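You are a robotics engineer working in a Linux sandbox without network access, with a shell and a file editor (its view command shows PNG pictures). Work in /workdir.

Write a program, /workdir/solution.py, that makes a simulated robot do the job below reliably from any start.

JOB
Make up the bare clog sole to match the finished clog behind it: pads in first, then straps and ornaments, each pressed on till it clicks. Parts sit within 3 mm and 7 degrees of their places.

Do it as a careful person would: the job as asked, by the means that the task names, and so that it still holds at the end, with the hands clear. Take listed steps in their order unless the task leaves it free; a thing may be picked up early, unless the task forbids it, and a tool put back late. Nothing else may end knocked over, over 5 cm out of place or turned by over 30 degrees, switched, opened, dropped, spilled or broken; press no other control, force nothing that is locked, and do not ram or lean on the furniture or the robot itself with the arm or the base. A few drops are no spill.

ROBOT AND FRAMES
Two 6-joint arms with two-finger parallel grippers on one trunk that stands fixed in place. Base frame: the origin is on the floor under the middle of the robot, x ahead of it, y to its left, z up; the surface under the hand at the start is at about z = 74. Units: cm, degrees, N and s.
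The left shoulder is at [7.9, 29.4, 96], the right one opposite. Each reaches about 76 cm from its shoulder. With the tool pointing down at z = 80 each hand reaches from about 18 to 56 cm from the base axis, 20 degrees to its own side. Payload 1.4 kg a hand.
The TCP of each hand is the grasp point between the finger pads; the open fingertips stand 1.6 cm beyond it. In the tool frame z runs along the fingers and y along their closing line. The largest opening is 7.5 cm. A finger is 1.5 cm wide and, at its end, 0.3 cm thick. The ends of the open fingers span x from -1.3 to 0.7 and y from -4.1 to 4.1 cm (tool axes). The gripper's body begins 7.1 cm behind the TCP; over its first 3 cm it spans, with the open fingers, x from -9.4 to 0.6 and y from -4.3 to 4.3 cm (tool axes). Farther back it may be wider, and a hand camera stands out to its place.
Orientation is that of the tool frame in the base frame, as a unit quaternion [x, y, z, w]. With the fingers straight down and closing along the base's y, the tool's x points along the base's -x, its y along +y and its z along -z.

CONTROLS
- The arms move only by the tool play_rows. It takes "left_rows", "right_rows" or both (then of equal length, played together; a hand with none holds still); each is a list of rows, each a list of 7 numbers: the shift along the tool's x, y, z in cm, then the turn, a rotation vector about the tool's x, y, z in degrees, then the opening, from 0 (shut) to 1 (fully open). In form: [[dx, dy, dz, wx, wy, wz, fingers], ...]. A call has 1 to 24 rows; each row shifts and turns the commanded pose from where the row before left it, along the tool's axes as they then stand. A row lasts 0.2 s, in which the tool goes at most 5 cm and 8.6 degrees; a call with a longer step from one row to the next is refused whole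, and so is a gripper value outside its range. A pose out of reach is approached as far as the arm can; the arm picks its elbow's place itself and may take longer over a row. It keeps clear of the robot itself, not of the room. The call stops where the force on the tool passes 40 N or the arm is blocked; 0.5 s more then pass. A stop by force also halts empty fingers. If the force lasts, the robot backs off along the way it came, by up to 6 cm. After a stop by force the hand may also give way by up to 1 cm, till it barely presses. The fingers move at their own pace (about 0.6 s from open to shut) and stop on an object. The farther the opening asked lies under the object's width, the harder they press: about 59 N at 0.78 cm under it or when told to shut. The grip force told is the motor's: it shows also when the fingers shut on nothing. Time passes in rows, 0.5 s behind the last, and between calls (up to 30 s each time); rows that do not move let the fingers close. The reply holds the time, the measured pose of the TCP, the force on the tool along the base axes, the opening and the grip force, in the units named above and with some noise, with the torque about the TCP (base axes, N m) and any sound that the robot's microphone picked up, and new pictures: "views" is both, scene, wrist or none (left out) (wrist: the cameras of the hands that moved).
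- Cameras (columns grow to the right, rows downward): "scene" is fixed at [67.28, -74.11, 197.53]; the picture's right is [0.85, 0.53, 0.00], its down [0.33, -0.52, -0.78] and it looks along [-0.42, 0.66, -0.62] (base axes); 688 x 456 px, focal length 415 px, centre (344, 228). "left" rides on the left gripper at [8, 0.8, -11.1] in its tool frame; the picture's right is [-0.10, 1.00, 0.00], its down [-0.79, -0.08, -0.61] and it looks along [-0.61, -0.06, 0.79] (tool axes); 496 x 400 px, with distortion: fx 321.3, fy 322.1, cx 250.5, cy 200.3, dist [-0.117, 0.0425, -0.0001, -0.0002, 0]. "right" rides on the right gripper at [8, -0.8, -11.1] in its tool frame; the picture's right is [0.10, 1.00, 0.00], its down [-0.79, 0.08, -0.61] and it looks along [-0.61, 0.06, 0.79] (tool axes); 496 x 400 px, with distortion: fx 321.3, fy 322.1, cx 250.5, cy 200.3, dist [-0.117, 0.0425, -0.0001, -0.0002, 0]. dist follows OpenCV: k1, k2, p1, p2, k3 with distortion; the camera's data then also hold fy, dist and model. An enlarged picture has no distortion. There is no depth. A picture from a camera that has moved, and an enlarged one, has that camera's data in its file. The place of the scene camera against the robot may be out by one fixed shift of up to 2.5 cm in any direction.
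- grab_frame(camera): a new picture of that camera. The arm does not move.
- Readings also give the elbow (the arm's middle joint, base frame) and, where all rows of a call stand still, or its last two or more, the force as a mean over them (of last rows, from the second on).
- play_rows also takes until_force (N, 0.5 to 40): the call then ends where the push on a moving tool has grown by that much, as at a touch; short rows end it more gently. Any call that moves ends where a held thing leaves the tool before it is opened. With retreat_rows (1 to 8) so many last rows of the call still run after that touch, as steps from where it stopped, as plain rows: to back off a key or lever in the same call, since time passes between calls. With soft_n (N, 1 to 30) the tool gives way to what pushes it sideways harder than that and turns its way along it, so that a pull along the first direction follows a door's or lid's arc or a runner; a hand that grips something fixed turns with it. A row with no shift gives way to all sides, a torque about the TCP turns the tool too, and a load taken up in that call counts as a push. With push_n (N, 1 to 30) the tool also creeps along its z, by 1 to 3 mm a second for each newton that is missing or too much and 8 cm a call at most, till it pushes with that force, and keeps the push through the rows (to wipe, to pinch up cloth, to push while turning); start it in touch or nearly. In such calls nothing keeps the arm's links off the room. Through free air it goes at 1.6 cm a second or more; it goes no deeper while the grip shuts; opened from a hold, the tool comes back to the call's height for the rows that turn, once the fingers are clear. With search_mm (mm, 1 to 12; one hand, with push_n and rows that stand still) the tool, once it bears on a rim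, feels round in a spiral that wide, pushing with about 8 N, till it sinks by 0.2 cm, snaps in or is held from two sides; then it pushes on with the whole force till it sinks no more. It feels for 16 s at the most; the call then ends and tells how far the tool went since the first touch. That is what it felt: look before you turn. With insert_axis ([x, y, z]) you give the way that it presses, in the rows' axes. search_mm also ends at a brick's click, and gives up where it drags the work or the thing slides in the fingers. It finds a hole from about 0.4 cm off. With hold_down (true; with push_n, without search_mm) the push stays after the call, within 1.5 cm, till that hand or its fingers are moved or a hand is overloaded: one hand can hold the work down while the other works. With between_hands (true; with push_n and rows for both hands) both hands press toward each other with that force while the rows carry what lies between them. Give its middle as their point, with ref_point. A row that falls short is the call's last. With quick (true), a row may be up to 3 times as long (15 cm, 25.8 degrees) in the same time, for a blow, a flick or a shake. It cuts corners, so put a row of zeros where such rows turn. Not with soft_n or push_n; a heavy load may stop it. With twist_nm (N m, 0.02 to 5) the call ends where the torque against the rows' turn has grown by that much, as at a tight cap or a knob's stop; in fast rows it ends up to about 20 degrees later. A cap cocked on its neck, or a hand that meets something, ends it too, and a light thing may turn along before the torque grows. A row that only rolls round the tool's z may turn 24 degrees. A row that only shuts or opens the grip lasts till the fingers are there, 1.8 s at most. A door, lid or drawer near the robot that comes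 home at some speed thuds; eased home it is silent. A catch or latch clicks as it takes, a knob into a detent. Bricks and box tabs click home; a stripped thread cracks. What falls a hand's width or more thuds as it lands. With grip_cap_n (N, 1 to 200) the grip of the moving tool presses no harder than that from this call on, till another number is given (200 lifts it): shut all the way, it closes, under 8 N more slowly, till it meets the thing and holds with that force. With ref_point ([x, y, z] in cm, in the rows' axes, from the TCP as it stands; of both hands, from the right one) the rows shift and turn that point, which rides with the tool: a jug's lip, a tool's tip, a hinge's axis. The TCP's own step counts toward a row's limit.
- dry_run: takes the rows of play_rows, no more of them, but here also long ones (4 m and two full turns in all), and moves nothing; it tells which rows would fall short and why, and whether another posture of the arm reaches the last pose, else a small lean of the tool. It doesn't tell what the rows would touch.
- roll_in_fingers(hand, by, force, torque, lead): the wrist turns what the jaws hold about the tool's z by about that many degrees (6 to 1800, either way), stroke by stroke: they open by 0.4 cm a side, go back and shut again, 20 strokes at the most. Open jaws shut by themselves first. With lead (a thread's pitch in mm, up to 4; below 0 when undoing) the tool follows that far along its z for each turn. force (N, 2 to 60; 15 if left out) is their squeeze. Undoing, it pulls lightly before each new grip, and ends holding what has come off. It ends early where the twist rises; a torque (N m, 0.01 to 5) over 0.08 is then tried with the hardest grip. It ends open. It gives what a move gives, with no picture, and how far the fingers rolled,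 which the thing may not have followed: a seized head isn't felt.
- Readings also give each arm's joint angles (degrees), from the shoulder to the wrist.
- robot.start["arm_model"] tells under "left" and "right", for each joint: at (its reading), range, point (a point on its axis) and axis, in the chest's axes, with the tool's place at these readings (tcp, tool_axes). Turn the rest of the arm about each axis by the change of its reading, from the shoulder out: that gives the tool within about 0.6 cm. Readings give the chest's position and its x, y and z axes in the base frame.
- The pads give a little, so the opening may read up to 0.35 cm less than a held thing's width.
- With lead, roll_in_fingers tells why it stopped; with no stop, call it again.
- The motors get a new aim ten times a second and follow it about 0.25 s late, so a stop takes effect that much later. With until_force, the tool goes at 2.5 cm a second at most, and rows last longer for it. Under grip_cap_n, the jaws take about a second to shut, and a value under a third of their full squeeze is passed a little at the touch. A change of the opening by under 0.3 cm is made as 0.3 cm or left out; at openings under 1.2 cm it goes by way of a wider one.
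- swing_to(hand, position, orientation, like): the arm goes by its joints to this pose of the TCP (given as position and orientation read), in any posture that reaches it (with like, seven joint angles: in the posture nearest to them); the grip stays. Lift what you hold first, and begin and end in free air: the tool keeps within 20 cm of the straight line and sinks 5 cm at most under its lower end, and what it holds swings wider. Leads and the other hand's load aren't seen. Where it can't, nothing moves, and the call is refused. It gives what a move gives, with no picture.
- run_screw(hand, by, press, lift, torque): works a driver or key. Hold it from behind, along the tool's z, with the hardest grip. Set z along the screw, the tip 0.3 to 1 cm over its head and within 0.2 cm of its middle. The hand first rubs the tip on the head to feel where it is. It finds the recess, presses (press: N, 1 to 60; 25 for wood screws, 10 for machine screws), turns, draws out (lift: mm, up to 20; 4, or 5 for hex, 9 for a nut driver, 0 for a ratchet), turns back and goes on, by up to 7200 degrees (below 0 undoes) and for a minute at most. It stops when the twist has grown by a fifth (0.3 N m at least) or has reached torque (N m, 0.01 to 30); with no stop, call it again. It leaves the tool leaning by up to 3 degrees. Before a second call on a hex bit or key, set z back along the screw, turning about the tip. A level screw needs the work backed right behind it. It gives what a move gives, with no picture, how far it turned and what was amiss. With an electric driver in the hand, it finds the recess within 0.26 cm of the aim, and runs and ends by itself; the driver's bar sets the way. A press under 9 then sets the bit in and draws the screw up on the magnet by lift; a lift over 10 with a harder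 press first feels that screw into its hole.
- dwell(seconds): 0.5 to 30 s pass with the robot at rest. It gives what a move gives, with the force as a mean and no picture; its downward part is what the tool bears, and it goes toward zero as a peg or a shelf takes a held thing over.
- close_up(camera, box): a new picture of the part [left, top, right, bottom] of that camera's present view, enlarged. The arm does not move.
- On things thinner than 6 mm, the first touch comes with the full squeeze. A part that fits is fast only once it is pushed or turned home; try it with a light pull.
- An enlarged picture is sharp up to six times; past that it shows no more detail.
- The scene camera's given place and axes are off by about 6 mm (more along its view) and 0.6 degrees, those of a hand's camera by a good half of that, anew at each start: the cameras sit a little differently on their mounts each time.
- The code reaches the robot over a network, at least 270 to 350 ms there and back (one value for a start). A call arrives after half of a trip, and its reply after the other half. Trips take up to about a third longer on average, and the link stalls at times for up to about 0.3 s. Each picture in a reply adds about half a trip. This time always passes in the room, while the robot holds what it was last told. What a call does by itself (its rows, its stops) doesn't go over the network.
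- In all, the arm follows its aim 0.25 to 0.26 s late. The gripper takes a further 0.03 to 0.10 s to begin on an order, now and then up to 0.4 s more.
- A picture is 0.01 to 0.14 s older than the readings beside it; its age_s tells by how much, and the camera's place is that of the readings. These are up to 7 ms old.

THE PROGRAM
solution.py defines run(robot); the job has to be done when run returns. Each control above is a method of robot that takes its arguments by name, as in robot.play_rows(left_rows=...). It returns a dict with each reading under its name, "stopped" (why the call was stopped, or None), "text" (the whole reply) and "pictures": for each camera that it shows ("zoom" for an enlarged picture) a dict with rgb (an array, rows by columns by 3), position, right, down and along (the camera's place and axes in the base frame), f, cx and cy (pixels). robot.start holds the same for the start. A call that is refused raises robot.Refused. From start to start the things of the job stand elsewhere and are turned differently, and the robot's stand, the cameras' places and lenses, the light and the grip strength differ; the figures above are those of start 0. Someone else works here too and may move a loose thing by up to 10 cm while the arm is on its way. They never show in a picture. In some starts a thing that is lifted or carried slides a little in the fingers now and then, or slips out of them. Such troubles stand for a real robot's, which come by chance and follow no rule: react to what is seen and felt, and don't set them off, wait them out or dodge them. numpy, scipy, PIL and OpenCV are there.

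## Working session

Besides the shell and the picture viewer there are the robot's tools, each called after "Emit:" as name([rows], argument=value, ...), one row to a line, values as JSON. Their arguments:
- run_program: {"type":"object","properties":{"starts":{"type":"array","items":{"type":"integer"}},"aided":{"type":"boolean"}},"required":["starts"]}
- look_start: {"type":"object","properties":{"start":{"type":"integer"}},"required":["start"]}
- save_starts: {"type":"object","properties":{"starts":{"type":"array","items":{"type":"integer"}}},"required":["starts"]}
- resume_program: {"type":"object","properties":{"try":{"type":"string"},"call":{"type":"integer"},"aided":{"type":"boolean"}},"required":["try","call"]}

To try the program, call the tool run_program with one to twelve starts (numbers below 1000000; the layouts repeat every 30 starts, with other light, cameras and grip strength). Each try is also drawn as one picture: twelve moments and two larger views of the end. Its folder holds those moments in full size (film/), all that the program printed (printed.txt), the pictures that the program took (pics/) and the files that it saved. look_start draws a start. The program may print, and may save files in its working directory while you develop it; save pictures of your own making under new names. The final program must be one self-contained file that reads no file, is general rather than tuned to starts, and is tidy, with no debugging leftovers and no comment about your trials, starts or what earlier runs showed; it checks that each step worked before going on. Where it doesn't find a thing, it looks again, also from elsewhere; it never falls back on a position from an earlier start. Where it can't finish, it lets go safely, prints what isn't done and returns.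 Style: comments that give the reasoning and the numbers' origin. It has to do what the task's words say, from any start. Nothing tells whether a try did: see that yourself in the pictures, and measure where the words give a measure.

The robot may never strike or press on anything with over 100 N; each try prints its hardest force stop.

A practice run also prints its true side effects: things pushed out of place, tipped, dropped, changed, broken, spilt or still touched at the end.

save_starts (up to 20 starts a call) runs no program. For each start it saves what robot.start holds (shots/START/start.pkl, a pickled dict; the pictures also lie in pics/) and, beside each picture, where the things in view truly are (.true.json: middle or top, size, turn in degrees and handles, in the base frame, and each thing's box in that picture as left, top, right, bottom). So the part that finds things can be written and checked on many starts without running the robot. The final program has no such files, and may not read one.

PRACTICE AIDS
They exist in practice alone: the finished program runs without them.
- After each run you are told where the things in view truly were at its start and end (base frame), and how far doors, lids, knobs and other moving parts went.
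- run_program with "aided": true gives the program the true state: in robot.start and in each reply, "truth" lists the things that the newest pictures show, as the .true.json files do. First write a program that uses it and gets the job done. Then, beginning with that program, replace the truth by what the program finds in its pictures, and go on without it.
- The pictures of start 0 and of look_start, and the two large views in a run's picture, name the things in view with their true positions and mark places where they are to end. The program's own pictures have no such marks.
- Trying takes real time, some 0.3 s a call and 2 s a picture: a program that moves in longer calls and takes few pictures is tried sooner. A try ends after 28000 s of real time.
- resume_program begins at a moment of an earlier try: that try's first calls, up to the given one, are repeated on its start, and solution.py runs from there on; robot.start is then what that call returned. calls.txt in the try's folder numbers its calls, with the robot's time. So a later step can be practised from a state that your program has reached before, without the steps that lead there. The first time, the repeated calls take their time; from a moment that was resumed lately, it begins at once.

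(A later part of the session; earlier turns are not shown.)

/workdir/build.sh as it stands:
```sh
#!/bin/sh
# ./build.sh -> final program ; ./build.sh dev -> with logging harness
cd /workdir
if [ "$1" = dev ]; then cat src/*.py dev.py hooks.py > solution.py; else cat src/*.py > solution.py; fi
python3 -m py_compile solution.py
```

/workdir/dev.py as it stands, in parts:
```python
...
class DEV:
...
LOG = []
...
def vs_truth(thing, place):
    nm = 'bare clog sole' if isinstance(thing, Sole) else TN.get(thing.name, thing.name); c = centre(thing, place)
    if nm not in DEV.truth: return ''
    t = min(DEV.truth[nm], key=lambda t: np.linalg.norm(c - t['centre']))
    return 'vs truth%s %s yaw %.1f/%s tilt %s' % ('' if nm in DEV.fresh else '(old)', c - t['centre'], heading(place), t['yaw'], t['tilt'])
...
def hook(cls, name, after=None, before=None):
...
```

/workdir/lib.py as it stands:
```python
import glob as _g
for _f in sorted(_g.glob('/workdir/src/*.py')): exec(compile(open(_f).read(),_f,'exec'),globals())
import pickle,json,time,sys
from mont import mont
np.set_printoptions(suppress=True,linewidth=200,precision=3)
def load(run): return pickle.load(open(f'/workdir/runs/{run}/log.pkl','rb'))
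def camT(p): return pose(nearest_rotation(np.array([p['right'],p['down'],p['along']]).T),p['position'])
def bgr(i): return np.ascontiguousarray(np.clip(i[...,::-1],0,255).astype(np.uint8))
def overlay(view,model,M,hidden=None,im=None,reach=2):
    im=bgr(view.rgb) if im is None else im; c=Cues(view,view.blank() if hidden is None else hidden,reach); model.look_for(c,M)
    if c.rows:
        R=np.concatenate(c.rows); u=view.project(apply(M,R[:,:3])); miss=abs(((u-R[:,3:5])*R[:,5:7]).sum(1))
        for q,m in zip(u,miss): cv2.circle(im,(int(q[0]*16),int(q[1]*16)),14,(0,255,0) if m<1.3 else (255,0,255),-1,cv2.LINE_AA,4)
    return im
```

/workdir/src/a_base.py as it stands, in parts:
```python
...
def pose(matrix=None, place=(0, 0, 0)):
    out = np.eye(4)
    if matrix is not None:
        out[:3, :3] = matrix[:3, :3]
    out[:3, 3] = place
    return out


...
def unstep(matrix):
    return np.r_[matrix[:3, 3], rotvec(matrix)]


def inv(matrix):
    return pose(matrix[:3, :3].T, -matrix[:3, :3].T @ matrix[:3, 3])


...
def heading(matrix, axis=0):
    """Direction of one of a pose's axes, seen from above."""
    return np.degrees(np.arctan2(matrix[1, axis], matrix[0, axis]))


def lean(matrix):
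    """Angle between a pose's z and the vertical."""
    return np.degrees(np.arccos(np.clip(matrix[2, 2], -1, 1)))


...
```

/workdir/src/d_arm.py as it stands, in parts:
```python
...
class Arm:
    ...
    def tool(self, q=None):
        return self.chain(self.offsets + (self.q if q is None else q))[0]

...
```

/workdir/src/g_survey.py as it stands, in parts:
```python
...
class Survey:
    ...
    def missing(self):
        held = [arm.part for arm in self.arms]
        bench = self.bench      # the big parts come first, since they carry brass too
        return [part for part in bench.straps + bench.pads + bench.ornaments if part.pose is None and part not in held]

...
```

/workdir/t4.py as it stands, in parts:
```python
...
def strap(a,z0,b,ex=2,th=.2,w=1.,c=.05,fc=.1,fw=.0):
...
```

```bash
cd /workdir && cat > hooks.py <<'EOF'
def _cal(r, arms, sightings, ff):
    say('calib miss %.2f' % r[1], 'n', len(sightings), 'scores', [round(f.score, 2) for _, f in sightings], 'fing', [round(f.score, 2) for _, f in ff], vs_truth(DEV.job.bench.sole, r[0]))
    for a in arms: say('   ', a.side, a.offsets, unstep(inv(a.given_mount) @ a.mount))
hook(globals(), 'calibrate', _cal)
hook(Survey, '__init__', lambda r, s, robot: setattr(DEV, 'job', s))
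hook(Survey, 'read_pattern', lambda r, s: say('PATTERN', s.bench.pattern[0].pose[:3, 3], '%.1f' % heading(s.bench.pattern[0].pose), [(o.name[:3], o.strap.name[:3], round(float(heading(o.seat)), 1)) for o in s.bench.ornaments]))
hook(Survey, 'confirm', lambda r, s, part, shot, place: say('  confirm', part.name, place[:3, 3], 'REJECTED' if r is None else 'lean %.0f ' % lean(r) + vs_truth(part, r)))
hook(Survey, 'find_parts', lambda r, s, wanted: s.missing() and say('find_parts missing', [p.name for p in s.missing()]))
hook(Survey, 'find_sole', lambda r, s: say('find_sole', s.bench.sole.pose[:3, 3], '%.1f' % heading(s.bench.sole.pose)))
hook(Survey, 'has_gone', lambda r, s, thing, colour, shot: r and say('GONE', getattr(thing, 'name', 'sole')))
hook(Planner, 'next_move', lambda m, s, part: say('MOVE', part.name, part.pose[:2, 3], 'lean %.0f' % lean(part.pose), m.arm.side, 'tilt %.0f' % (180 - lean(part.pose @ m.grasp.tool)), 'width', m.grasp.width, 'home' if m.home else 'to %s lean %.0f' % (m.to[:2, 3], lean(m.to))))
hook(Job, 'see_held', lambda r, s, arm, shot, spread: say('  held gap %.2f' % arm.gap, unstep(arm.held @ DEV.grasp.tool), 'score %.2f' % DEV.lastfit.score, vs_truth(arm.part, arm.tool() @ arm.held)))
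hook(Job, 'pick', before=lambda s, part, move: setattr(DEV, 'grasp', move.grasp))
hook(Job, 'see_sole', lambda r, s, *a: say('  sole', s.bench.sole.pose[:3, 3], '%.1f score %.2f' % (heading(s.bench.sole.pose), DEV.lastfit.score), vs_truth(s.bench.sole, s.bench.sole.pose)))
hook(Job, 'offset', lambda r, s, arm, seat: say('    off', r, 'load %.1f' % arm.load))
hook(Job, 'feel_in', lambda r, s, arm, seat: say('IN', arm.part.name, 'steps', DEV.n - DEV.n0), lambda s, arm, seat: setattr(DEV, 'n0', DEV.n))
hook(Job, 'measure', lambda r, s, part, shot: say('MEASURE', part.name, r and np.array(r), 'score %.2f' % DEV.lastfit.score))
hook(Job, 'let_go', before=lambda s, arm, opening: say('  let go, load %.1f gap %.2f' % (arm.load, arm.gap)))
hook(Fit, '__init__', lambda r, s, *a, **k: setattr(DEV, 'lastfit', s))
hook(Arm, 'touch_down', lambda r, arm, far: say('  touch_down', r, 'load %.1f' % arm.load, 'clicked' if arm.clicked else ''))
def _press(r, arm, point, hardest):
    say('PRESS', [round(d[arm.side + '_wrist_force'][2]) for nm, _, d in DEV.replies[DEV.n1 + 1:]], 'CLICK' if arm.clicked else 'no click', 'STOPPED' if arm.stopped else '')
hook(Arm, 'press', _press, lambda *a: setattr(DEV, 'n1', DEV.n))
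_print = print
def print(*a):
    if not DEV.replay: _print('[%d]' % DEV.n, *a)
    LOG.append('[%d %.0fs] PRINT ' % (DEV.n, DEV.t) + ' '.join(str(x) for x in a))
    if DEV.replay: _print(LOG[-1])
def say(*a):
    LOG.append('[%d %.0fs] ' % (DEV.n, DEV.t) + ' '.join(str(x) for x in a))
    if DEV.replay: _print(LOG[-1])
EOF
./build.sh dev
```

```text
(no output)
```

Emit:
run_program(starts=[0,2,3], aided=true)

```text
start 0: the program ran to its end; ended at 986 s after 853 calls; force stops 0; side effects: none; picture: runs/020_start0/film.png
truly, at the start (base frame, cm): bare clog sole middle [45.8, 13.5, 75.7], turned -10.0 degrees; round clog pad middle [58.7, -0.8, 74.4], turned -137.0 degrees; long clog pad middle [46.4, -9.4, 74.4], turned -95.0 degrees; yellow clog strap middle [55.4, 28.0, 76.2], turned -60.0 degrees; brass ornament middle [43.0, 3.9, 74.4], turned -127.0 degrees; red clog strap middle [44.7, 34.5, 76.8], turned -86.0 degrees; flower ornament middle [37.0, 2.9, 74.4], turned -54.0 degrees; blue clog strap middle [41.3, 27.6, 77.4], turned -69.0 degrees; brass ornament middle [39.5, -7.8, 74.4], turned -108.0 degrees; knob rose middle [49.3, -37.0, 74.4], turned -90.0 degrees; finished clog middle [72.8, 15.5, 82.8], turned -90.0 degrees; keyhole shield middle [48.8, -43.0, 74.4], turned -90.0 degrees; pattern riser middle [72.8, 15.5, 76.0], turned -90.0 degrees
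truly, at the end (base frame, cm): bare clog sole middle [45.8, 13.5, 75.7], turned -9.0 degrees; round clog pad middle [37.9, 14.6, 77.2], turned -10.0 degrees; long clog pad middle [51.0, 12.8, 77.2], turned -10.0 degrees; yellow clog strap middle [54.3, 12.4, 78.6], turned 170.0 degrees; brass ornament middle [46.8, 13.2, 83.1], turned -112.0 degrees; red clog strap middle [50.6, 12.8, 79.2], turned 171.0 degrees; flower ornament middle [50.6, 12.8, 81.9], turned -26.0 degrees; blue clog strap middle [46.8, 13.2, 79.8], turned 171.0 degrees; brass ornament middle [54.3, 12.4, 80.8], turned 16.0 degrees; keyhole shield middle [48.8, -43.0, 74.4], turned -90.0 degrees; latch follower middle [49.3, -49.2, 75.1], turned -90.0 degrees; knob rose middle [49.3, -37.0, 74.4], turned -90.0 degrees; red tape gun middle [50.7, 59.2, 76.9], turned 5.0 degrees; latch bolt middle [55.4, -44.3, 74.9], turned -90.0 degrees; dead bolt middle [61.3, -45.8, 75.2], turned -90.0 degrees
[257] The round pad: it didn't go into its hole.
[341] The round pad: it doesn't sit right.
[667] The brass ornament: it didn't go into its hole.
[853] The clog is made up.
[853] cpu 30

start 2: the program ran to its end; ended at 1079 s after 845 calls; force stops 0; side effects: none; picture: runs/020_start2/film.png
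truly, at the start (base frame, cm): bare clog sole middle [51.8, 14.2, 75.7], turned -95.0 degrees; round clog pad middle [46.9, -5.7, 74.4], turned -81.0 degrees; long clog pad middle [40.2, -3.3, 74.4], turned 89.0 degrees; yellow clog strap middle [54.7, 33.4, 75.0], turned -125.0 degrees; brass ornament middle [41.0, 15.6, 74.4], turned -118.0 degrees; red clog strap middle [44.4, 43.6, 75.0], turned 112.0 degrees; flower ornament middle [39.2, 5.7, 74.4], turned -68.0 degrees; blue clog strap middle [35.2, 36.0, 77.4], turned -82.0 degrees; brass ornament middle [29.7, -11.1, 74.4], turned -75.0 degrees; finished clog middle [67.8, 15.5, 82.8], turned -90.0 degrees; pattern riser middle [67.8, 15.5, 76.0], turned -90.0 degrees; knob rose middle [44.3, -37.0, 74.4], turned -90.0 degrees
truly, at the end (base frame, cm): bare clog sole middle [51.8, 14.2, 75.7], turned -95.0 degrees; round clog pad middle [52.3, 22.2, 77.2], turned -94.0 degrees; long clog pad middle [51.5, 8.9, 77.2], turned -95.0 degrees; yellow clog strap middle [51.3, 5.6, 78.6], turned 85.0 degrees; brass ornament middle [51.6, 13.2, 83.1], turned 76.0 degrees; red clog strap middle [51.5, 9.4, 79.2], turned 85.0 degrees; flower ornament middle [51.5, 9.4, 81.9], turned 87.0 degrees; blue clog strap middle [51.6, 13.2, 79.8], turned -95.0 degrees; brass ornament middle [51.3, 5.6, 80.8], turned 130.0 degrees; keyhole shield middle [43.8, -43.0, 74.4], turned -90.0 degrees; latch follower middle [44.3, -49.2, 75.1], turned -90.0 degrees; knob rose middle [44.3, -37.0, 74.4], turned -90.0 degrees; latch bolt middle [50.4, -44.3, 74.9], turned -90.0 degrees; red tape gun middle [45.7, 59.2, 76.9], turned 5.0 degrees; dead bolt middle [56.3, -45.8, 75.2], turned -90.0 degrees; snib slide middle [62.0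, -38.7, 75.0], turned -90.0 degrees
truly, parts that move: small brown carton right bottom flap turns from 90 (shut) to 0 (open) degrees: -0 at the start, -0 to -0 on the way, -0 at the end; small brown carton back wall turns from 90 (shut) to 0 (open) degrees: 178 at the start, 178 to 178 on the way, 178 at the end; small brown carton back bottom flap turns from 90 (shut) to 0 (open) degrees: 0 at the start, 0 to 0 on the way, 0 at the end
[417] The red strap: the way down is no longer free.
[535] The brass ornament: it slipped out of the fingers.
[657] The brass ornament: it didn't go into its hole.
[845] The clog is made up.
[845] cpu 30

start 3: the program ran to its end; ended at 704 s after 598 calls; force stops 0; side effects: none; picture: runs/020_start3/film.png
truly, at the start (base frame, cm): bare clog sole middle [49.9, 17.8, 75.7], turned -83.0 degrees; round clog pad middle [56.8, -7.8, 74.4], turned -98.0 degrees; long clog pad middle [45.8, 0.1, 74.4], turned -92.0 degrees; yellow clog strap middle [54.4, 34.9, 76.2], turned -85.0 degrees; brass ornament middle [34.2, 9.1, 74.4], turned -104.0 degrees; red clog strap middle [52.9, 44.4, 76.8], turned -85.0 degrees; flower ornament middle [35.0, -0.1, 74.4], turned -67.0 degrees; blue clog strap middle [35.2, 25.7, 77.4], turned -87.0 degrees; brass ornament middle [47.9, -8.9, 74.4], turned -80.0 degrees; red tape gun middle [50.7, 59.2, 76.9], turned 5.0 degrees; knob rose middle [49.3, -37.0, 74.4], turned -90.0 degrees; small brown carton right bottom flap middle [39.1, 79.5, 74.4], turned to -0.0 degrees (shut 90.0, open 0.0); small brown carton back bottom flap middle [38.7, 83.0, 75.1], turned to 0.0 degrees (shut 90.0, open 0.0)
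truly, at the end (base frame, cm): bare clog sole middle [49.9, 17.7, 75.7], turned -83.0 degrees; round clog pad middle [48.8, 25.6, 77.2], turned -82.0 degrees; long clog pad middle [50.8, 12.6, 77.2], turned -82.0 degrees; yellow clog strap middle [51.2, 9.2, 78.6], turned -82.0 degrees; brass ornament middle [49.9, 16.7, 83.1], turned -150.0 degrees; red clog strap middle [50.6, 12.9, 79.2], turned -83.0 degrees; flower ornament middle [50.6, 12.9, 81.9], turned -141.0 degrees; blue clog strap middle [49.9, 16.7, 79.8], turned -83.0 degrees; brass ornament middle [51.2, 9.2, 80.8], turned -100.0 degrees; keyhole shield middle [48.8, -43.0, 74.4], turned -90.0 degrees; latch follower middle [49.3, -49.2, 75.1], turned -90.0 degrees; knob rose middle [49.3, -37.0, 74.4], turned -90.0 degrees; latch bolt middle [55.4, -44.2, 74.9], turned -90.0 degrees; red tape gun middle [50.7, 59.2, 76.9], turned 5.0 degrees; dead bolt middle [61.3, -45.7, 75.2], turned -90.0 degrees
truly, parts that move: small brown carton right bottom flap turns from 90 (shut) to 0 (open) degrees: -0 at the start, -0 to -0 on the way, -0 at the end; small brown carton back bottom flap turns from 90 (shut) to 0 (open) degrees: 0 at the start, 0 to 0 on the way, 0 at the end; small brown carton back wall turns from 90 (shut) to 0 (open) degrees: 178 at the start, 178 to 178 on the way, 178 at the end; small brown carton back top flap turns from 90 (shut) to 0 (open) degrees: 0 at the start, 0 to 0 on the way, 0 at the end
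[598] The clog is made up.
[598] cpu 21
```

```bash
cd /workdir && grep -v -E "^\[[0-9]+ [0-9]+s\]     off|confirm|  held|  sole" runs/020_start0/log.txt | cut -c1-220; sed -n '/^\[18[0-9] /,/^\[345 /p' runs/020_start0/log.txt | grep -E "off|held|sole" | awk 'NR<40 || NR%4==0' | cut -c1-170
```

```text
[3 5s] find_sole [46.34 14.07 77.58] -10.7
[38 61s] calib miss 0.21 n 14 scores [1.0, 0.99, 1.0, 0.98, 0.97, 0.98, 0.98, 0.98, 1.0, 1.0, 0.99, 0.98, 0.94, 0.99] fing [0.9, 0.91] vs truth [0.35 1.26 0.  ] yaw -7.6/-10.0 tilt 0
[38 61s]     left [-2.96 -0.34  0.62 -0.08 -2.56  0.19] [-0.19 -0.16 -0.14  0.01  0.02  0.25]
[38 61s]     right [ 1.23  0.62 -1.28 -2.54  0.1  -0.26] [-0.31 -0.01 -0.06  0.16  0.12 -0.09]
[42 72s] PATTERN [72.84 17.95 81.85] -88.3 [('bra', 'blu', 0.0), ('bra', 'yel', 0.0), ('flo', 'red', 13.3)]
[60 91s] MOVE long pad [47.85 -8.55] lean 1 left tilt 31 width 4.0 home
[110 152s] IN long pad steps 18
[111 153s]   touch_down True load 3.4 
[111 153s]   let go, load 3.4 gap 3.83
[126 172s]   touch_down True load 4.7 
[134 182s] PRESS [8, 8, 12, 16, 18, 20, 24, 4] no click 
[137 184s] MEASURE long pad None score 0.00
[141 189s] MEASURE long pad [0.11 0.83] score 0.88
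[141 189s] MOVE round pad [59.94  0.66] lean 1 left tilt 30 width 5.0 home
[257 309s] PRINT The round pad: it didn't go into its hole.
[269 329s]   touch_down True load 3.1 
[270 330s]   let go, load 1.1 gap 4.85
[272 334s] MOVE round pad [48.21 24.01] lean 0 left tilt 0 width 4.2 home
[316 383s] IN round pad steps 11
[316 383s]   touch_down True load 3.8 
[316 383s]   let go, load 3.8 gap 4.03
[326 397s]   touch_down True load 4.4 
[334 407s] PRESS [8, 9, 12, 14, 18, 20, 22, 2] no click 
[337 409s] MEASURE round pad None score 0.00
[341 413s] MEASURE round pad [0.13 6.09] score 0.99
[341 413s] PRINT The round pad: it doesn't sit right.
[341 413s] MOVE round pad [38.19 15.53] lean 0 left tilt 8 width 4.2 home
[372 444s] IN round pad steps 9
[379 453s]   touch_down True load 4.8 
[379 453s]   let go, load 4.8 gap 4.03
[388 465s]   touch_down True load 3.5 
[396 476s] PRESS [4, 8, 11, 13, 16, 19, 21, 2] no click 
[399 478s] MEASURE round pad None score 0.00
[403 482s] MEASURE round pad [0.11 2.37] score 0.96
[403 482s] MOVE yellow strap [55.49 29.59] lean 1 left tilt 9 width 2.0 home
[442 526s] IN yellow strap steps 19
[442 526s]   touch_down True load 3.4 
[447 532s]    TEXT heard: snap
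[448 534s] PRESS [4, 3, 8, 10, 14, -1] CLICK 
[448 534s]   let go, load -0.6 gap 1.91
[452 538s] MEASURE yellow strap [0.08 1.02] score 0.97
[452 538s] MOVE red strap [44.39 35.94] lean 1 left tilt 1 width 2.0 home
[492 588s] IN red strap steps 11
[496 592s]   touch_down True load 4.4 
[502 600s]    TEXT heard: snap
[503 602s] PRESS [6, 10, 10, 15, 16, 19, 2] CLICK 
[503 602s]   let go, load 2.0 gap 1.91
[507 606s] MEASURE red strap [0.04 0.37] score 0.98
[507 606s] MOVE blue strap [41.23 28.85] lean 0 left tilt 0 width 2.0 home
[539 645s] IN blue strap steps 11
[541 647s]   touch_down True load 4.2 
[545 652s]    TEXT heard: snap
[546 654s] PRESS [6, 6, 10, 12, 0] CLICK 
[546 654s]   let go, load 0.5 gap 1.91
[550 657s] MEASURE blue strap [0.05 0.84] score 1.00
[550 657s] MOVE brass ornament [40.7  -6.81] lean 1 left tilt 17 width 1.7 home
[667 776s] PRINT The brass ornament: it didn't go into its hole.
[676 788s]   touch_down True load 4.1 
[677 789s]   let go, load -1.0 gap 1.58
[679 792s] MOVE brass ornament [47.92 23.94] lean 0 left tilt 0 width 1.7 home
[738 856s]    TEXT heard: snap
[738 856s] IN brass ornament steps 26
[738 856s]   touch_down True load 3.9 clicked
[739 858s] PRESS [2] CLICK 
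[739 858s]   let go, load 1.6 gap 1.62
[743 861s] MEASURE brass ornament [0.07 0.18] score 0.84
[743 861s] MOVE flower ornament [37.89  3.75] lean 0 left tilt 8 width 2.7 home
[780 905s] IN flower ornament steps 10
[784 909s]   touch_down True load 5.5 
[785 911s]    TEXT heard: snap
[786 912s] PRESS [8, 3] CLICK 
[786 912s]   let go, load 2.6 gap 2.61
[790 916s] MEASURE flower ornament [0.14 0.41] score 0.86
[790 916s] MOVE brass ornament [43.76  5.02] lean 1 left tilt 1 width 1.7 home
[843 972s] IN brass ornament steps 20
[844 973s]   touch_down True load 3.6 
[847 976s]    TEXT heard: snap
[848 978s] PRESS [7, 10, 13, 2] CLICK 
[848 978s]   let go, load 1.8 gap 1.62
[852 982s] MEASURE brass ornament [0.18 0.77] score 0.81
[853 986s] PRINT The clog is made up.
[182 238s]   held gap 4.85 [-0.16 -0.02 -0.29 -0.1  -0.89  0.04] score 0.93 vs truth [ 0.29  0.75 -0.06] yaw -7.9/171.0 tilt 0
[182 238s]   sole [46.04 14.61 77.37] -7.5 score 0.96 vs truth [ 0.24  1.09 -0.03] yaw -7.5/-10.0 tilt 0
[182 238s]     off [-0.    0.01  0.59 -0.4  -0.24 -0.33] load 2.4
[183 241s]     off [-0.02 -0.    0.58 -0.45 -0.15 -0.15] load 1.9
[184 242s]     off [-0.04 -0.    0.57 -0.45 -0.13 -0.15] load 3.3
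[185 243s]     off [-0.05 -0.01  0.56 -0.46  0.06  0.34] load 3.0
[186 244s]     off [-0.04 -0.01  0.57 -0.45  0.11  0.34] load 1.9
[189 245s]   held gap 4.85 [-0.16 -0.02 -0.3  -0.13 -0.71  0.12] score 0.97 vs truth [ 0.25  0.74 -0.08] yaw -7.3/172.0 tilt 0
[189 245s]   sole [46.01 14.58 77.34] -7.5 score 0.99 vs truth [ 0.21  1.06 -0.06] yaw -7.5/-10.0 tilt 0
[189 245s]     off [-0.01  0.04  0.59 -0.14  0.02  0.22] load 4.1
[190 247s]     off [-0.02  0.03  0.59 -0.14  0.02  0.2 ] load 3.5
[191 248s]     off [-0.01  0.02  0.59  0.01  0.    0.13] load 3.6
[192 249s]     off [-0.   -0.01  0.6   0.19 -0.07  0.  ] load 1.0
[193 250s]     off [ 0.01 -0.01  0.6   0.21 -0.09 -0.  ] load 3.8
[196 251s]   held gap 4.85 [-0.13 -0.01 -0.34 -0.07 -0.82 -0.03] score 0.93 vs truth [ 0.29  0.73 -0.05] yaw -7.4/172.0 tilt 0
[196 251s]   sole [46.01 14.54 77.37] -7.6 score 0.98 vs truth [ 0.22  1.02 -0.03] yaw -7.6/-10.0 tilt 0
[196 251s]     off [0.01 0.06 0.6  0.15 0.08 0.14] load 2.2
[197 253s]     off [0.01 0.06 0.6  0.17 0.19 0.14] load 4.1
[198 254s]     off [0.03 0.04 0.59 0.17 0.19 0.12] load 2.5
[199 256s]     off [0.04 0.04 0.59 0.17 0.19 0.12] load 1.8
[200 257s]     off [ 0.08  0.04  0.59  0.17 -0.05 -0.3 ] load 4.2
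[203 258s]   held gap 4.85 [-0.12  0.01 -0.34  0.06 -0.93 -0.29] score 0.76 vs truth [ 0.26  0.71 -0.06] yaw -7.7/171.0 tilt 0
[203 258s]   sole [46.04 14.55 77.36] -7.7 score 0.97 vs truth [ 0.25  1.04 -0.04] yaw -7.7/-10.0 tilt 0
[203 258s]     off [ 0.06  0.02  0.6   0.03  0.22 -0.07] load 3.7
[204 260s]     off [ 0.06  0.02  0.6   0.03  0.22 -0.07] load 3.4
[205 261s]     off [ 0.05  0.02  0.6   0.04  0.25 -0.05] load 3.5
[206 262s]     off [ 0.04  0.01  0.65 -0.11 -0.61  0.09] load 3.9
[207 263s]     off [ 0.03 -0.02  0.66 -0.2  -0.6   0.08] load 1.6
[210 264s]   held gap 4.85 [-0.17 -0.02 -0.3  -0.13 -0.5  -0.08] score 0.93 vs truth [ 0.29  0.66 -0.01] yaw -7.8/171.0 tilt 1
[210 264s]   sole [46.01 14.53 77.36] -7.6 score 0.98 vs truth [ 0.21  1.02 -0.04] yaw -7.6/-10.0 tilt 0
[210 264s]     off [ 0.04 -0.11  0.64  0.19 -0.94 -0.15] load 1.5
[211 266s]     off [ 0.06 -0.13  0.63  0.24 -0.43  0.1 ] load 2.1
[212 267s]     off [ 0.05 -0.19  0.61  0.15 -0.38  0.05] load 2.3
[213 268s]     off [ 0.06 -0.19  0.58  0.21 -0.03  0.06] load 3.9
[214 269s]     off [ 0.08 -0.23  0.56  0.12  0.15 -0.05] load 1.7
[217 270s]   held gap 4.85 [-0.19 -0.02 -0.28 -0.14 -0.58 -0.09] score 0.91 vs truth [ 0.22  0.71 -0.09] yaw -7.9/171.0 tilt 0
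[217 270s]   sole [45.99 14.58 77.35] -7.6 score 0.95 vs truth [ 0.2   1.07 -0.05] yaw -7.6/-10.0 tilt 0
[217 270s]     off [ 0.11 -0.3   0.57 -0.02  0.13 -0.28] load 3.4
[218 273s]     off [ 0.12 -0.24  0.58 -0.03  0.11 -0.35] load 1.4
[219 274s]     off [ 0.27 -0.22  0.59 -0.1  -0.19 -0.26] load 0.8
[224 277s]   sole [46.01 14.68 77.38] -7.5 score 0.94 vs truth [ 0.22  1.17 -0.02] yaw -7.5/-10.0 tilt 0
[227 281s]     off [ 0.07  0.1   0.58 -0.37  0.35  0.04] load -0.4
[231 283s]     off [ 0.05  0.22  0.57 -0.01  0.15  0.11] load 1.6
[235 289s]     off [ 0.06  0.25  0.56 -0.03 -0.47  0.2 ] load 3.7
[239 292s]     off [ 0.03  0.21  0.59  0.   -0.64  0.27] load 2.0
[245 296s]   held gap 4.85 [-0.22 -0.02 -0.23 -0.23 -0.58 -0.2 ] score 0.97 vs truth [ 0.25  0.61 -0.11] yaw -7.5/171.0 tilt 1
[247 300s]     off [-0.24  0.28  0.54  0.62  0.28  0.06] load 1.4
[252 303s]   sole [46.03 14.6  77.34] -7.6 score 0.97 vs truth [ 0.23  1.08 -0.06] yaw -7.6/-10.0 tilt 0
[255 307s]     off [-0.09  0.07  0.55 -0.03  0.01  0.04] load 3.9
[302 369s]   sole [46.09 14.75 77.43] -7.7 score 1.00 vs truth [0.29 1.24 0.03] yaw -7.7/-10.0 tilt 0
[307 374s]     off [-0.2   0.04  1.16 -0.05  0.16  0.18] load 1.9
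[311 379s]     off [ 0.02 -0.05  0.49 -0.15 -0.19  0.26] load 1.1
[315 382s]     off [-0.04 -0.06  0.36 -0.12 -0.09  0.3 ] load 2.8
[360 433s]   sole [45.9  14.76 77.48] -7.7 score 1.00 vs truth [0.1  1.25 0.08] yaw -7.7/-9.0 tilt 0
[365 438s]     off [ 0.    0.01  1.14 -0.04 -0.14 -0.46] load 1.6
[369 443s]     off [-0.18  0.03  0.49  0.17  0.31  0.14] load 0.2
[416 496s]   held gap 1.91 [ 0.14 -0.    0.2  -0.09 -0.73  0.12] score 0.97 vs truth [-0.06  1.55 -0.02] yaw 121.4/-61.0 tilt 0
[425 509s]   held gap 1.91 [ 0.14 -0.01  0.21 -0.03 -1.03  0.08] score 0.97 vs truth [0.46 1.34 0.14] yaw -7.5/171.0 tilt 1
[427 512s]     off [ 0.06  0.02  1.52 -0.09 -0.18  0.15] load -1.6
[432 516s]   sole [46.15 14.7  77.53] -7.6 score 1.00 vs truth [0.36 1.18 0.13] yaw -7.6/-10.0 tilt 0
[435 520s]     off [-0.09  0.05  1.15 -0.03  0.17  0.15] load 0.0
[439 522s]     off [ 0.07  0.    0.76 -0.19 -0.05 -0.05] load 1.3
[474 565s]   held gap 1.91 [ 0.13 -0.   -0.07  0.87 -0.37 -0.  ] score 0.96 vs truth [-0.42  1.19 -0.04] yaw 96.0/-86.0 tilt 2
[483 578s]   held gap 1.91 [ 0.13 -0.   -0.06  1.08 -0.4   0.08] score 0.87 vs truth [0.41 1.3  0.09] yaw -7.7/170.0 tilt 0
[485 582s]     off [ 0.05  0.03  1.21  0.06 -0.12 -0.13] load 1.7
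[490 585s]   sole [46.15 14.72 77.5 ] -7.7 score 0.98 vs truth [0.35 1.21 0.1 ] yaw -7.7/-9.0 tilt 0
[521 623s]   held gap 1.91 [-0.05  0.   -0.06  1.24  0.48  0.01] score 0.94 vs truth [-0.1   1.05 -0.13] yaw 112.9/-69.0 tilt 2
[530 635s]   held gap 1.91 [-0.04  0.01 -0.08  1.43  0.6   0.14] score 0.86 vs truth [0.4  1.17 0.09] yaw -7.5/170.0 tilt 1
[532 638s]     off [-0.08  0.    1.12  0.03  0.05  0.01] load 1.4
[537 641s]   sole [46.11 14.73 77.45] -7.4 score 0.88 vs truth [0.31 1.21 0.05] yaw -7.4/-9.0 tilt 0
[576 688s]   held gap 1.62 [-0.21  0.01 -0.11  0.14 -1.36 -0.08] score 0.88 vs truth [1.09 0.81 0.68] yaw 19.1/-108.0 tilt 0
[585 698s]   held gap 1.62 [-0.2   0.01 -0.11  0.19 -1.57 -0.07] score 0.82 vs truth [0.44 1.44 0.35] yaw 52.7/-74.0 tilt 0
[587 701s]     off [-0.03  0.02  0.8  -0.04  0.03 -0.02] load 0.7
[592 704s]   sole [46.2  14.7  77.38] -7.2 score 0.89 vs truth [ 0.41  1.2  -0.02] yaw -7.2/-9.0 tilt 0
[595 709s]     off [-0.   -0.12  0.71 -0.27 -0.06  0.13] load 3.1
[599 711s]     off [-0.02 -0.12  0.72 -0.25 -0.06  0.07] load 2.1
[603 717s]     off [ 0.01 -0.13  0.74 -0.27 -0.16 -0.04] load 4.9
[607 720s]     off [-0.01 -0.13  0.72 -0.19 -0.07 -0.04] load 2.0
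[613 724s]   held gap 1.62 [-0.21  0.01 -0.1   0.26 -1.36 -0.05] score 0.79 vs truth [0.36 1.44 0.26] yaw 52.8/-74.0 tilt 0
[615 728s]     off [ 0.   -0.14  0.77 -0.42 -0.13 -0.06] load -0.1
[620 731s]   sole [46.22 14.75 77.4 ] -7.1 score 0.89 vs truth [0.43 1.25 0.  ] yaw -7.1/-9.0 tilt 0
[623 735s]     off [ 0.   -0.1   0.7  -0.28 -0.13 -0.1 ] load 3.7
[627 737s]     off [ 0.01 -0.09  0.73 -0.42 -0.18 -0.04] load 1.2
[631 742s]     off [ 0.03 -0.1   0.73  0.15  0.01 -0.01] load 3.0
[635 746s]     off [ 0.04 -0.1   0.75 -0.02 -0.07  0.03] load 2.7
[641 750s]   held gap 1.58 [-0.19  0.01 -0.1   0.25 -1.89  0.  ] score 0.82 vs truth [0.41 1.51 0.28] yaw 52.9/-74.0 tilt 1
[643 753s]     off [ 0.08 -0.13  0.77 -0.4  -0.17  0.02] load 2.1
[648 756s]   sole [46.22 14.81 77.35] -7.1 score 0.91 vs truth [ 0.44  1.31 -0.05] yaw -7.1/-9.0 tilt 0
[651 761s]     off [ 0.08 -0.07  0.71 -0.43  0.03  0.05] load 4.4
[655 763s]     off [ 0.1  -0.08  0.75 -0.52 -0.05  0.01] load 0.9
[659 768s]     off [ 0.11 -0.06  0.79 -0.51 -0.05  0.02] load 3.0
[663 772s]     off [-0.07  0.32  0.73  0.21  0.17 -0.02] load 0.3
[705 821s]   held gap 1.62 [ 0.   -0.   -0.12  0.12  0.38 -0.  ] score 0.50 vs truth [-0.01  1.22  0.17] yaw 59.6/-67.0 tilt 0
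[714 832s]   held gap 1.62 [ 0.01  0.01 -0.12  0.12 -0.32  0.03] score 0.75 vs truth [0.41 1.4  0.27] yaw 142.7/16.0 tilt 1
[716 835s]     off [ 0.02 -0.16  0.89 -0.28  0.13  0.15] load -0.6
[721 838s]   sole [46.11 14.84 77.49] -7.4 score 0.87 vs truth [0.31 1.35 0.09] yaw -7.4/-9.0 tilt 0
[724 842s]     off [-0.09 -0.13  0.72 -0.1   0.19  0.21] load -0.3
[728 845s]     off [-0.11 -0.12  0.67 -0.12  0.2   0.14] load 3.4
[732 850s]     off [-0.01  0.02  0.6  -0.1   0.17 -0.23] load -0.5
[736 854s]     off [-0.02  0.03  0.34 -0.42 -0.43 -0.21] load 1.3
[767 892s]   held gap 2.61 [ 0.02 -0.01 -0.01  0.03 -1.28 -0.22] score 0.66 vs truth [0.54 1.32 0.23] yaw 66.1/-26.0 tilt 0
[772 896s]   sole [46.18 14.7  77.46] -7.2 score 0.90 vs truth [0.39 1.21 0.06] yaw -7.2/-9.0 tilt 0
[775 901s]     off [-0.02  0.    0.3  -0.02  0.06 -0.21] load 0.9
[779 903s]     off [-0.01 -0.01  0.26 -0.13  0.    0.06] load 1.7
[820 949s]   sole [46.16 14.73 77.54] -7.5 score 0.95 vs truth [0.36 1.22 0.14] yaw -7.5/-9.0 tilt 0
[825 953s]     off [ 0.07 -0.06  1.21 -0.36  0.07 -0.25] load 1.3
[829 959s]     off [ 0.04  0.1   0.63 -0.02  0.   -0.09] load 2.1
[833 962s]     off [ 0.    0.08  0.38 -0.01  0.08  0.17] load 3.1
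[839 966s]   held gap 1.62 [-0.08  0.01 -0.13  0.22 -0.65 -0.04] score 0.78 vs truth [0.37 1.17 0.26] yaw 22.7/-112.0 tilt 0
[841 970s]     off [ 0.03  0.08  0.34  0.17 -0.03  0.09] load 1.8
```

View /workdir/runs/020_start0/film.png

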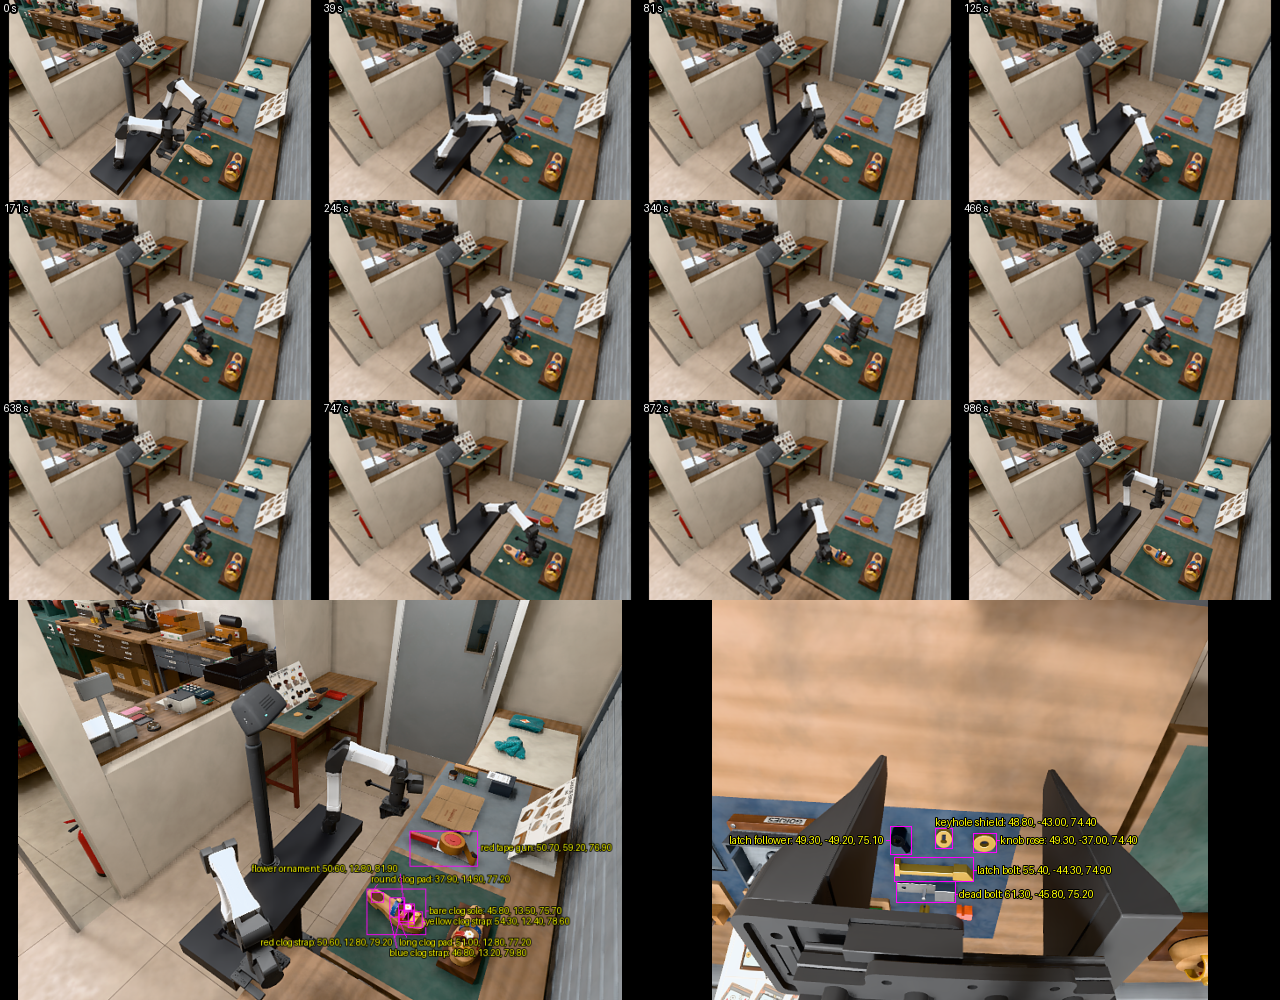

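```bash
cd /workdir && cat > tr.py <<'EOF'
"""python3 tr.py RUN name from to : truth series of a thing (only changes)"""
import pickle,sys
R=pickle.load(open(f'/workdir/runs/{sys.argv[1]}/replies.pkl','rb')); last=None
for i,(nm,kw,r) in enumerate(R):
    if int(sys.argv[3])<=i<=int(sys.argv[4]):
        t=[(t['centre'],t['yaw'],t['tilt']) for t in r.get('truth') or [] if sys.argv[2] in t['name']]
        if t and t!=last: print(i,t); last=t
EOF
python3 tr.py 020_start0 round 300 403; grep -E "^\[1(4[0-9]|5[0-9]|6[0-9]) " runs/020_start0/log.txt | cut -c1-170; python3 replay.py 020_start0 135 137 141 585 714 767 >/dev/null; python3 - <<'EOF'
import pickle
R=pickle.load(open('/workdir/runs/020_start0/replies.pkl','rb'))
print([(i,R[i][0]) for i in range(133,143)])
EOF
```

```text
300 [([37.9, 14.5, 86.3], -9.0, 1)]
303 [([38.0, 14.6, 80.5], -10.0, 0)]
305 [([38.0, 14.6, 78.5], -9.0, 0)]
307 [([38.0, 14.6, 78.4], -9.0, 0)]
308 [([37.8, 14.8, 78.2], -9.0, 0)]
309 [([37.8, 14.8, 78.1], -9.0, 0)]
310 [([37.8, 14.8, 77.9], -9.0, 0)]
311 [([37.8, 14.8, 77.8], -9.0, 0)]
312 [([37.9, 14.7, 77.7], -9.0, 0)]
316 [([37.9, 14.7, 77.7], -10.0, 0)]
317 [([37.9, 14.8, 77.2], -9.0, 0)]
353 [([37.9, 14.6, 77.2], -10.0, 0)]
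354 [([37.9, 14.6, 79.6], -9.0, 0)]
357 [([38.7, 14.5, 85.4], -9.0, 0)]
358 [([38.7, 14.5, 86.1], -10.0, 1)]
361 [([37.8, 14.7, 80.5], -10.0, 0)]
363 [([37.9, 14.7, 78.4], -10.0, 0)]
365 [([37.8, 14.7, 78.4], -10.0, 0)]
366 [([37.8, 14.7, 78.2], -10.0, 0)]
367 [([37.7, 14.7, 78.0], -10.0, 0)]
368 [([37.7, 14.7, 77.8], -10.0, 0)]
370 [([37.8, 14.7, 77.6], -10.0, 1)]
372 [([37.9, 14.6, 77.6], -10.0, 1)]
374 [([37.9, 14.6, 77.5], -10.0, 1)]
375 [([38.0, 14.6, 77.4], -10.0, 0)]
376 [([38.0, 14.6, 77.3], -10.0, 0)]
377 [([37.9, 14.6, 77.2], -10.0, 0)]
397 [([37.8, 14.6, 77.2], -10.0, 0)]
[141 189s] MEASURE long pad [0.11 0.83] score 0.88
[141 189s] MOVE round pad [59.94  0.66] lean 1 left tilt 30 width 5.0 home
[144 197s]   confirm round pad [59.94  0.47 74.06] lean 1 vs truth [1.22 1.32 0.14] yaw 45.8/-137.0 tilt 0
[147 200s]   confirm round pad [59.87  0.47 74.27] lean 1 vs truth [1.18 1.29 0.29] yaw 43.8/-137.0 tilt 0
[166 221s]   held gap 4.85 [-0.2  -0.01 -0.27 -0.01 -0.3   0.01] score 0.78 vs truth [0.93 1.4  0.09] yaw 43.6/-138.0 tilt 1
[(133, 'play_rows'), (134, 'play_rows'), (135, 'play_rows'), (136, 'grab_frame'), (137, 'close_up'), (138, 'play_rows'), (139, 'play_rows'), (140, 'grab_frame'), (141, 'close_up'), (142, 'play_rows')]Traceback (most recent call last):
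  File "/workdir/replay.py", line 37, in <module>
    show(calls)
    ~~~~^^^^^^^
  File "/workdir/replay.py", line 24, in show
    ims.append(bgr(list(DEV.replies[n][2]['pictures'].values())[0]['rgb']));labs.append(n);continue
                   ~~~~~~~~~~~~~~~~~~~~~~~~~~~~~~~~~~~~~~~~~~~~^^^
IndexError: list index out of range
```

View /workdir/v/a.png

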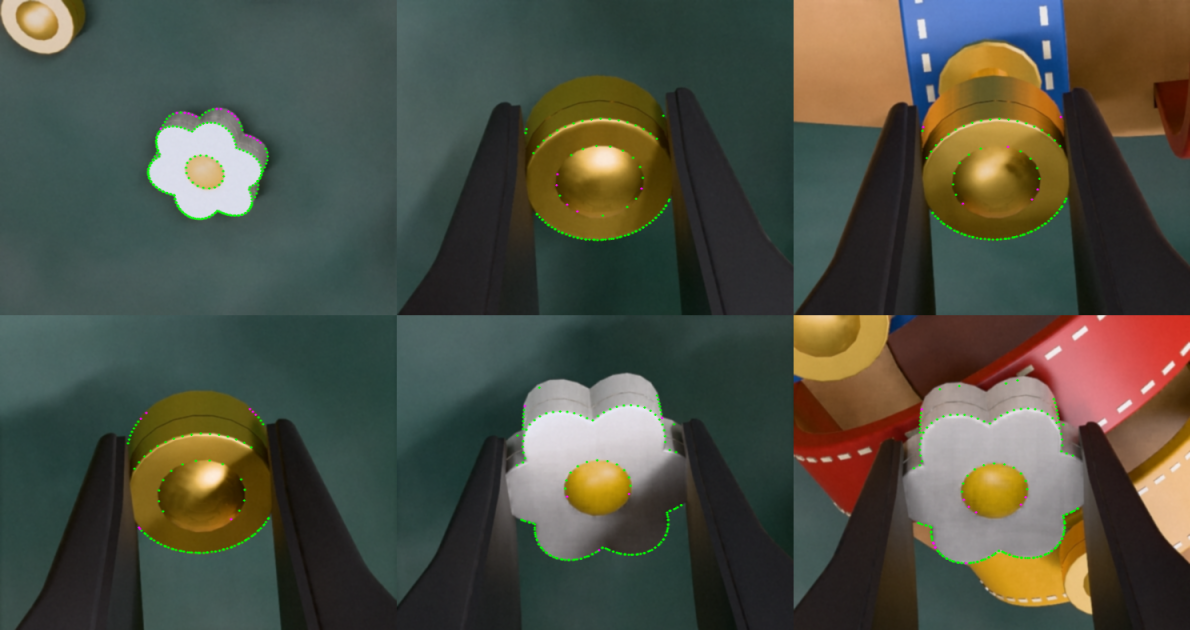

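```bash
cd /workdir && python3 replay.py 020_start0 136 137 141 336 341 147 >/dev/null
```

```text
(no output)
```

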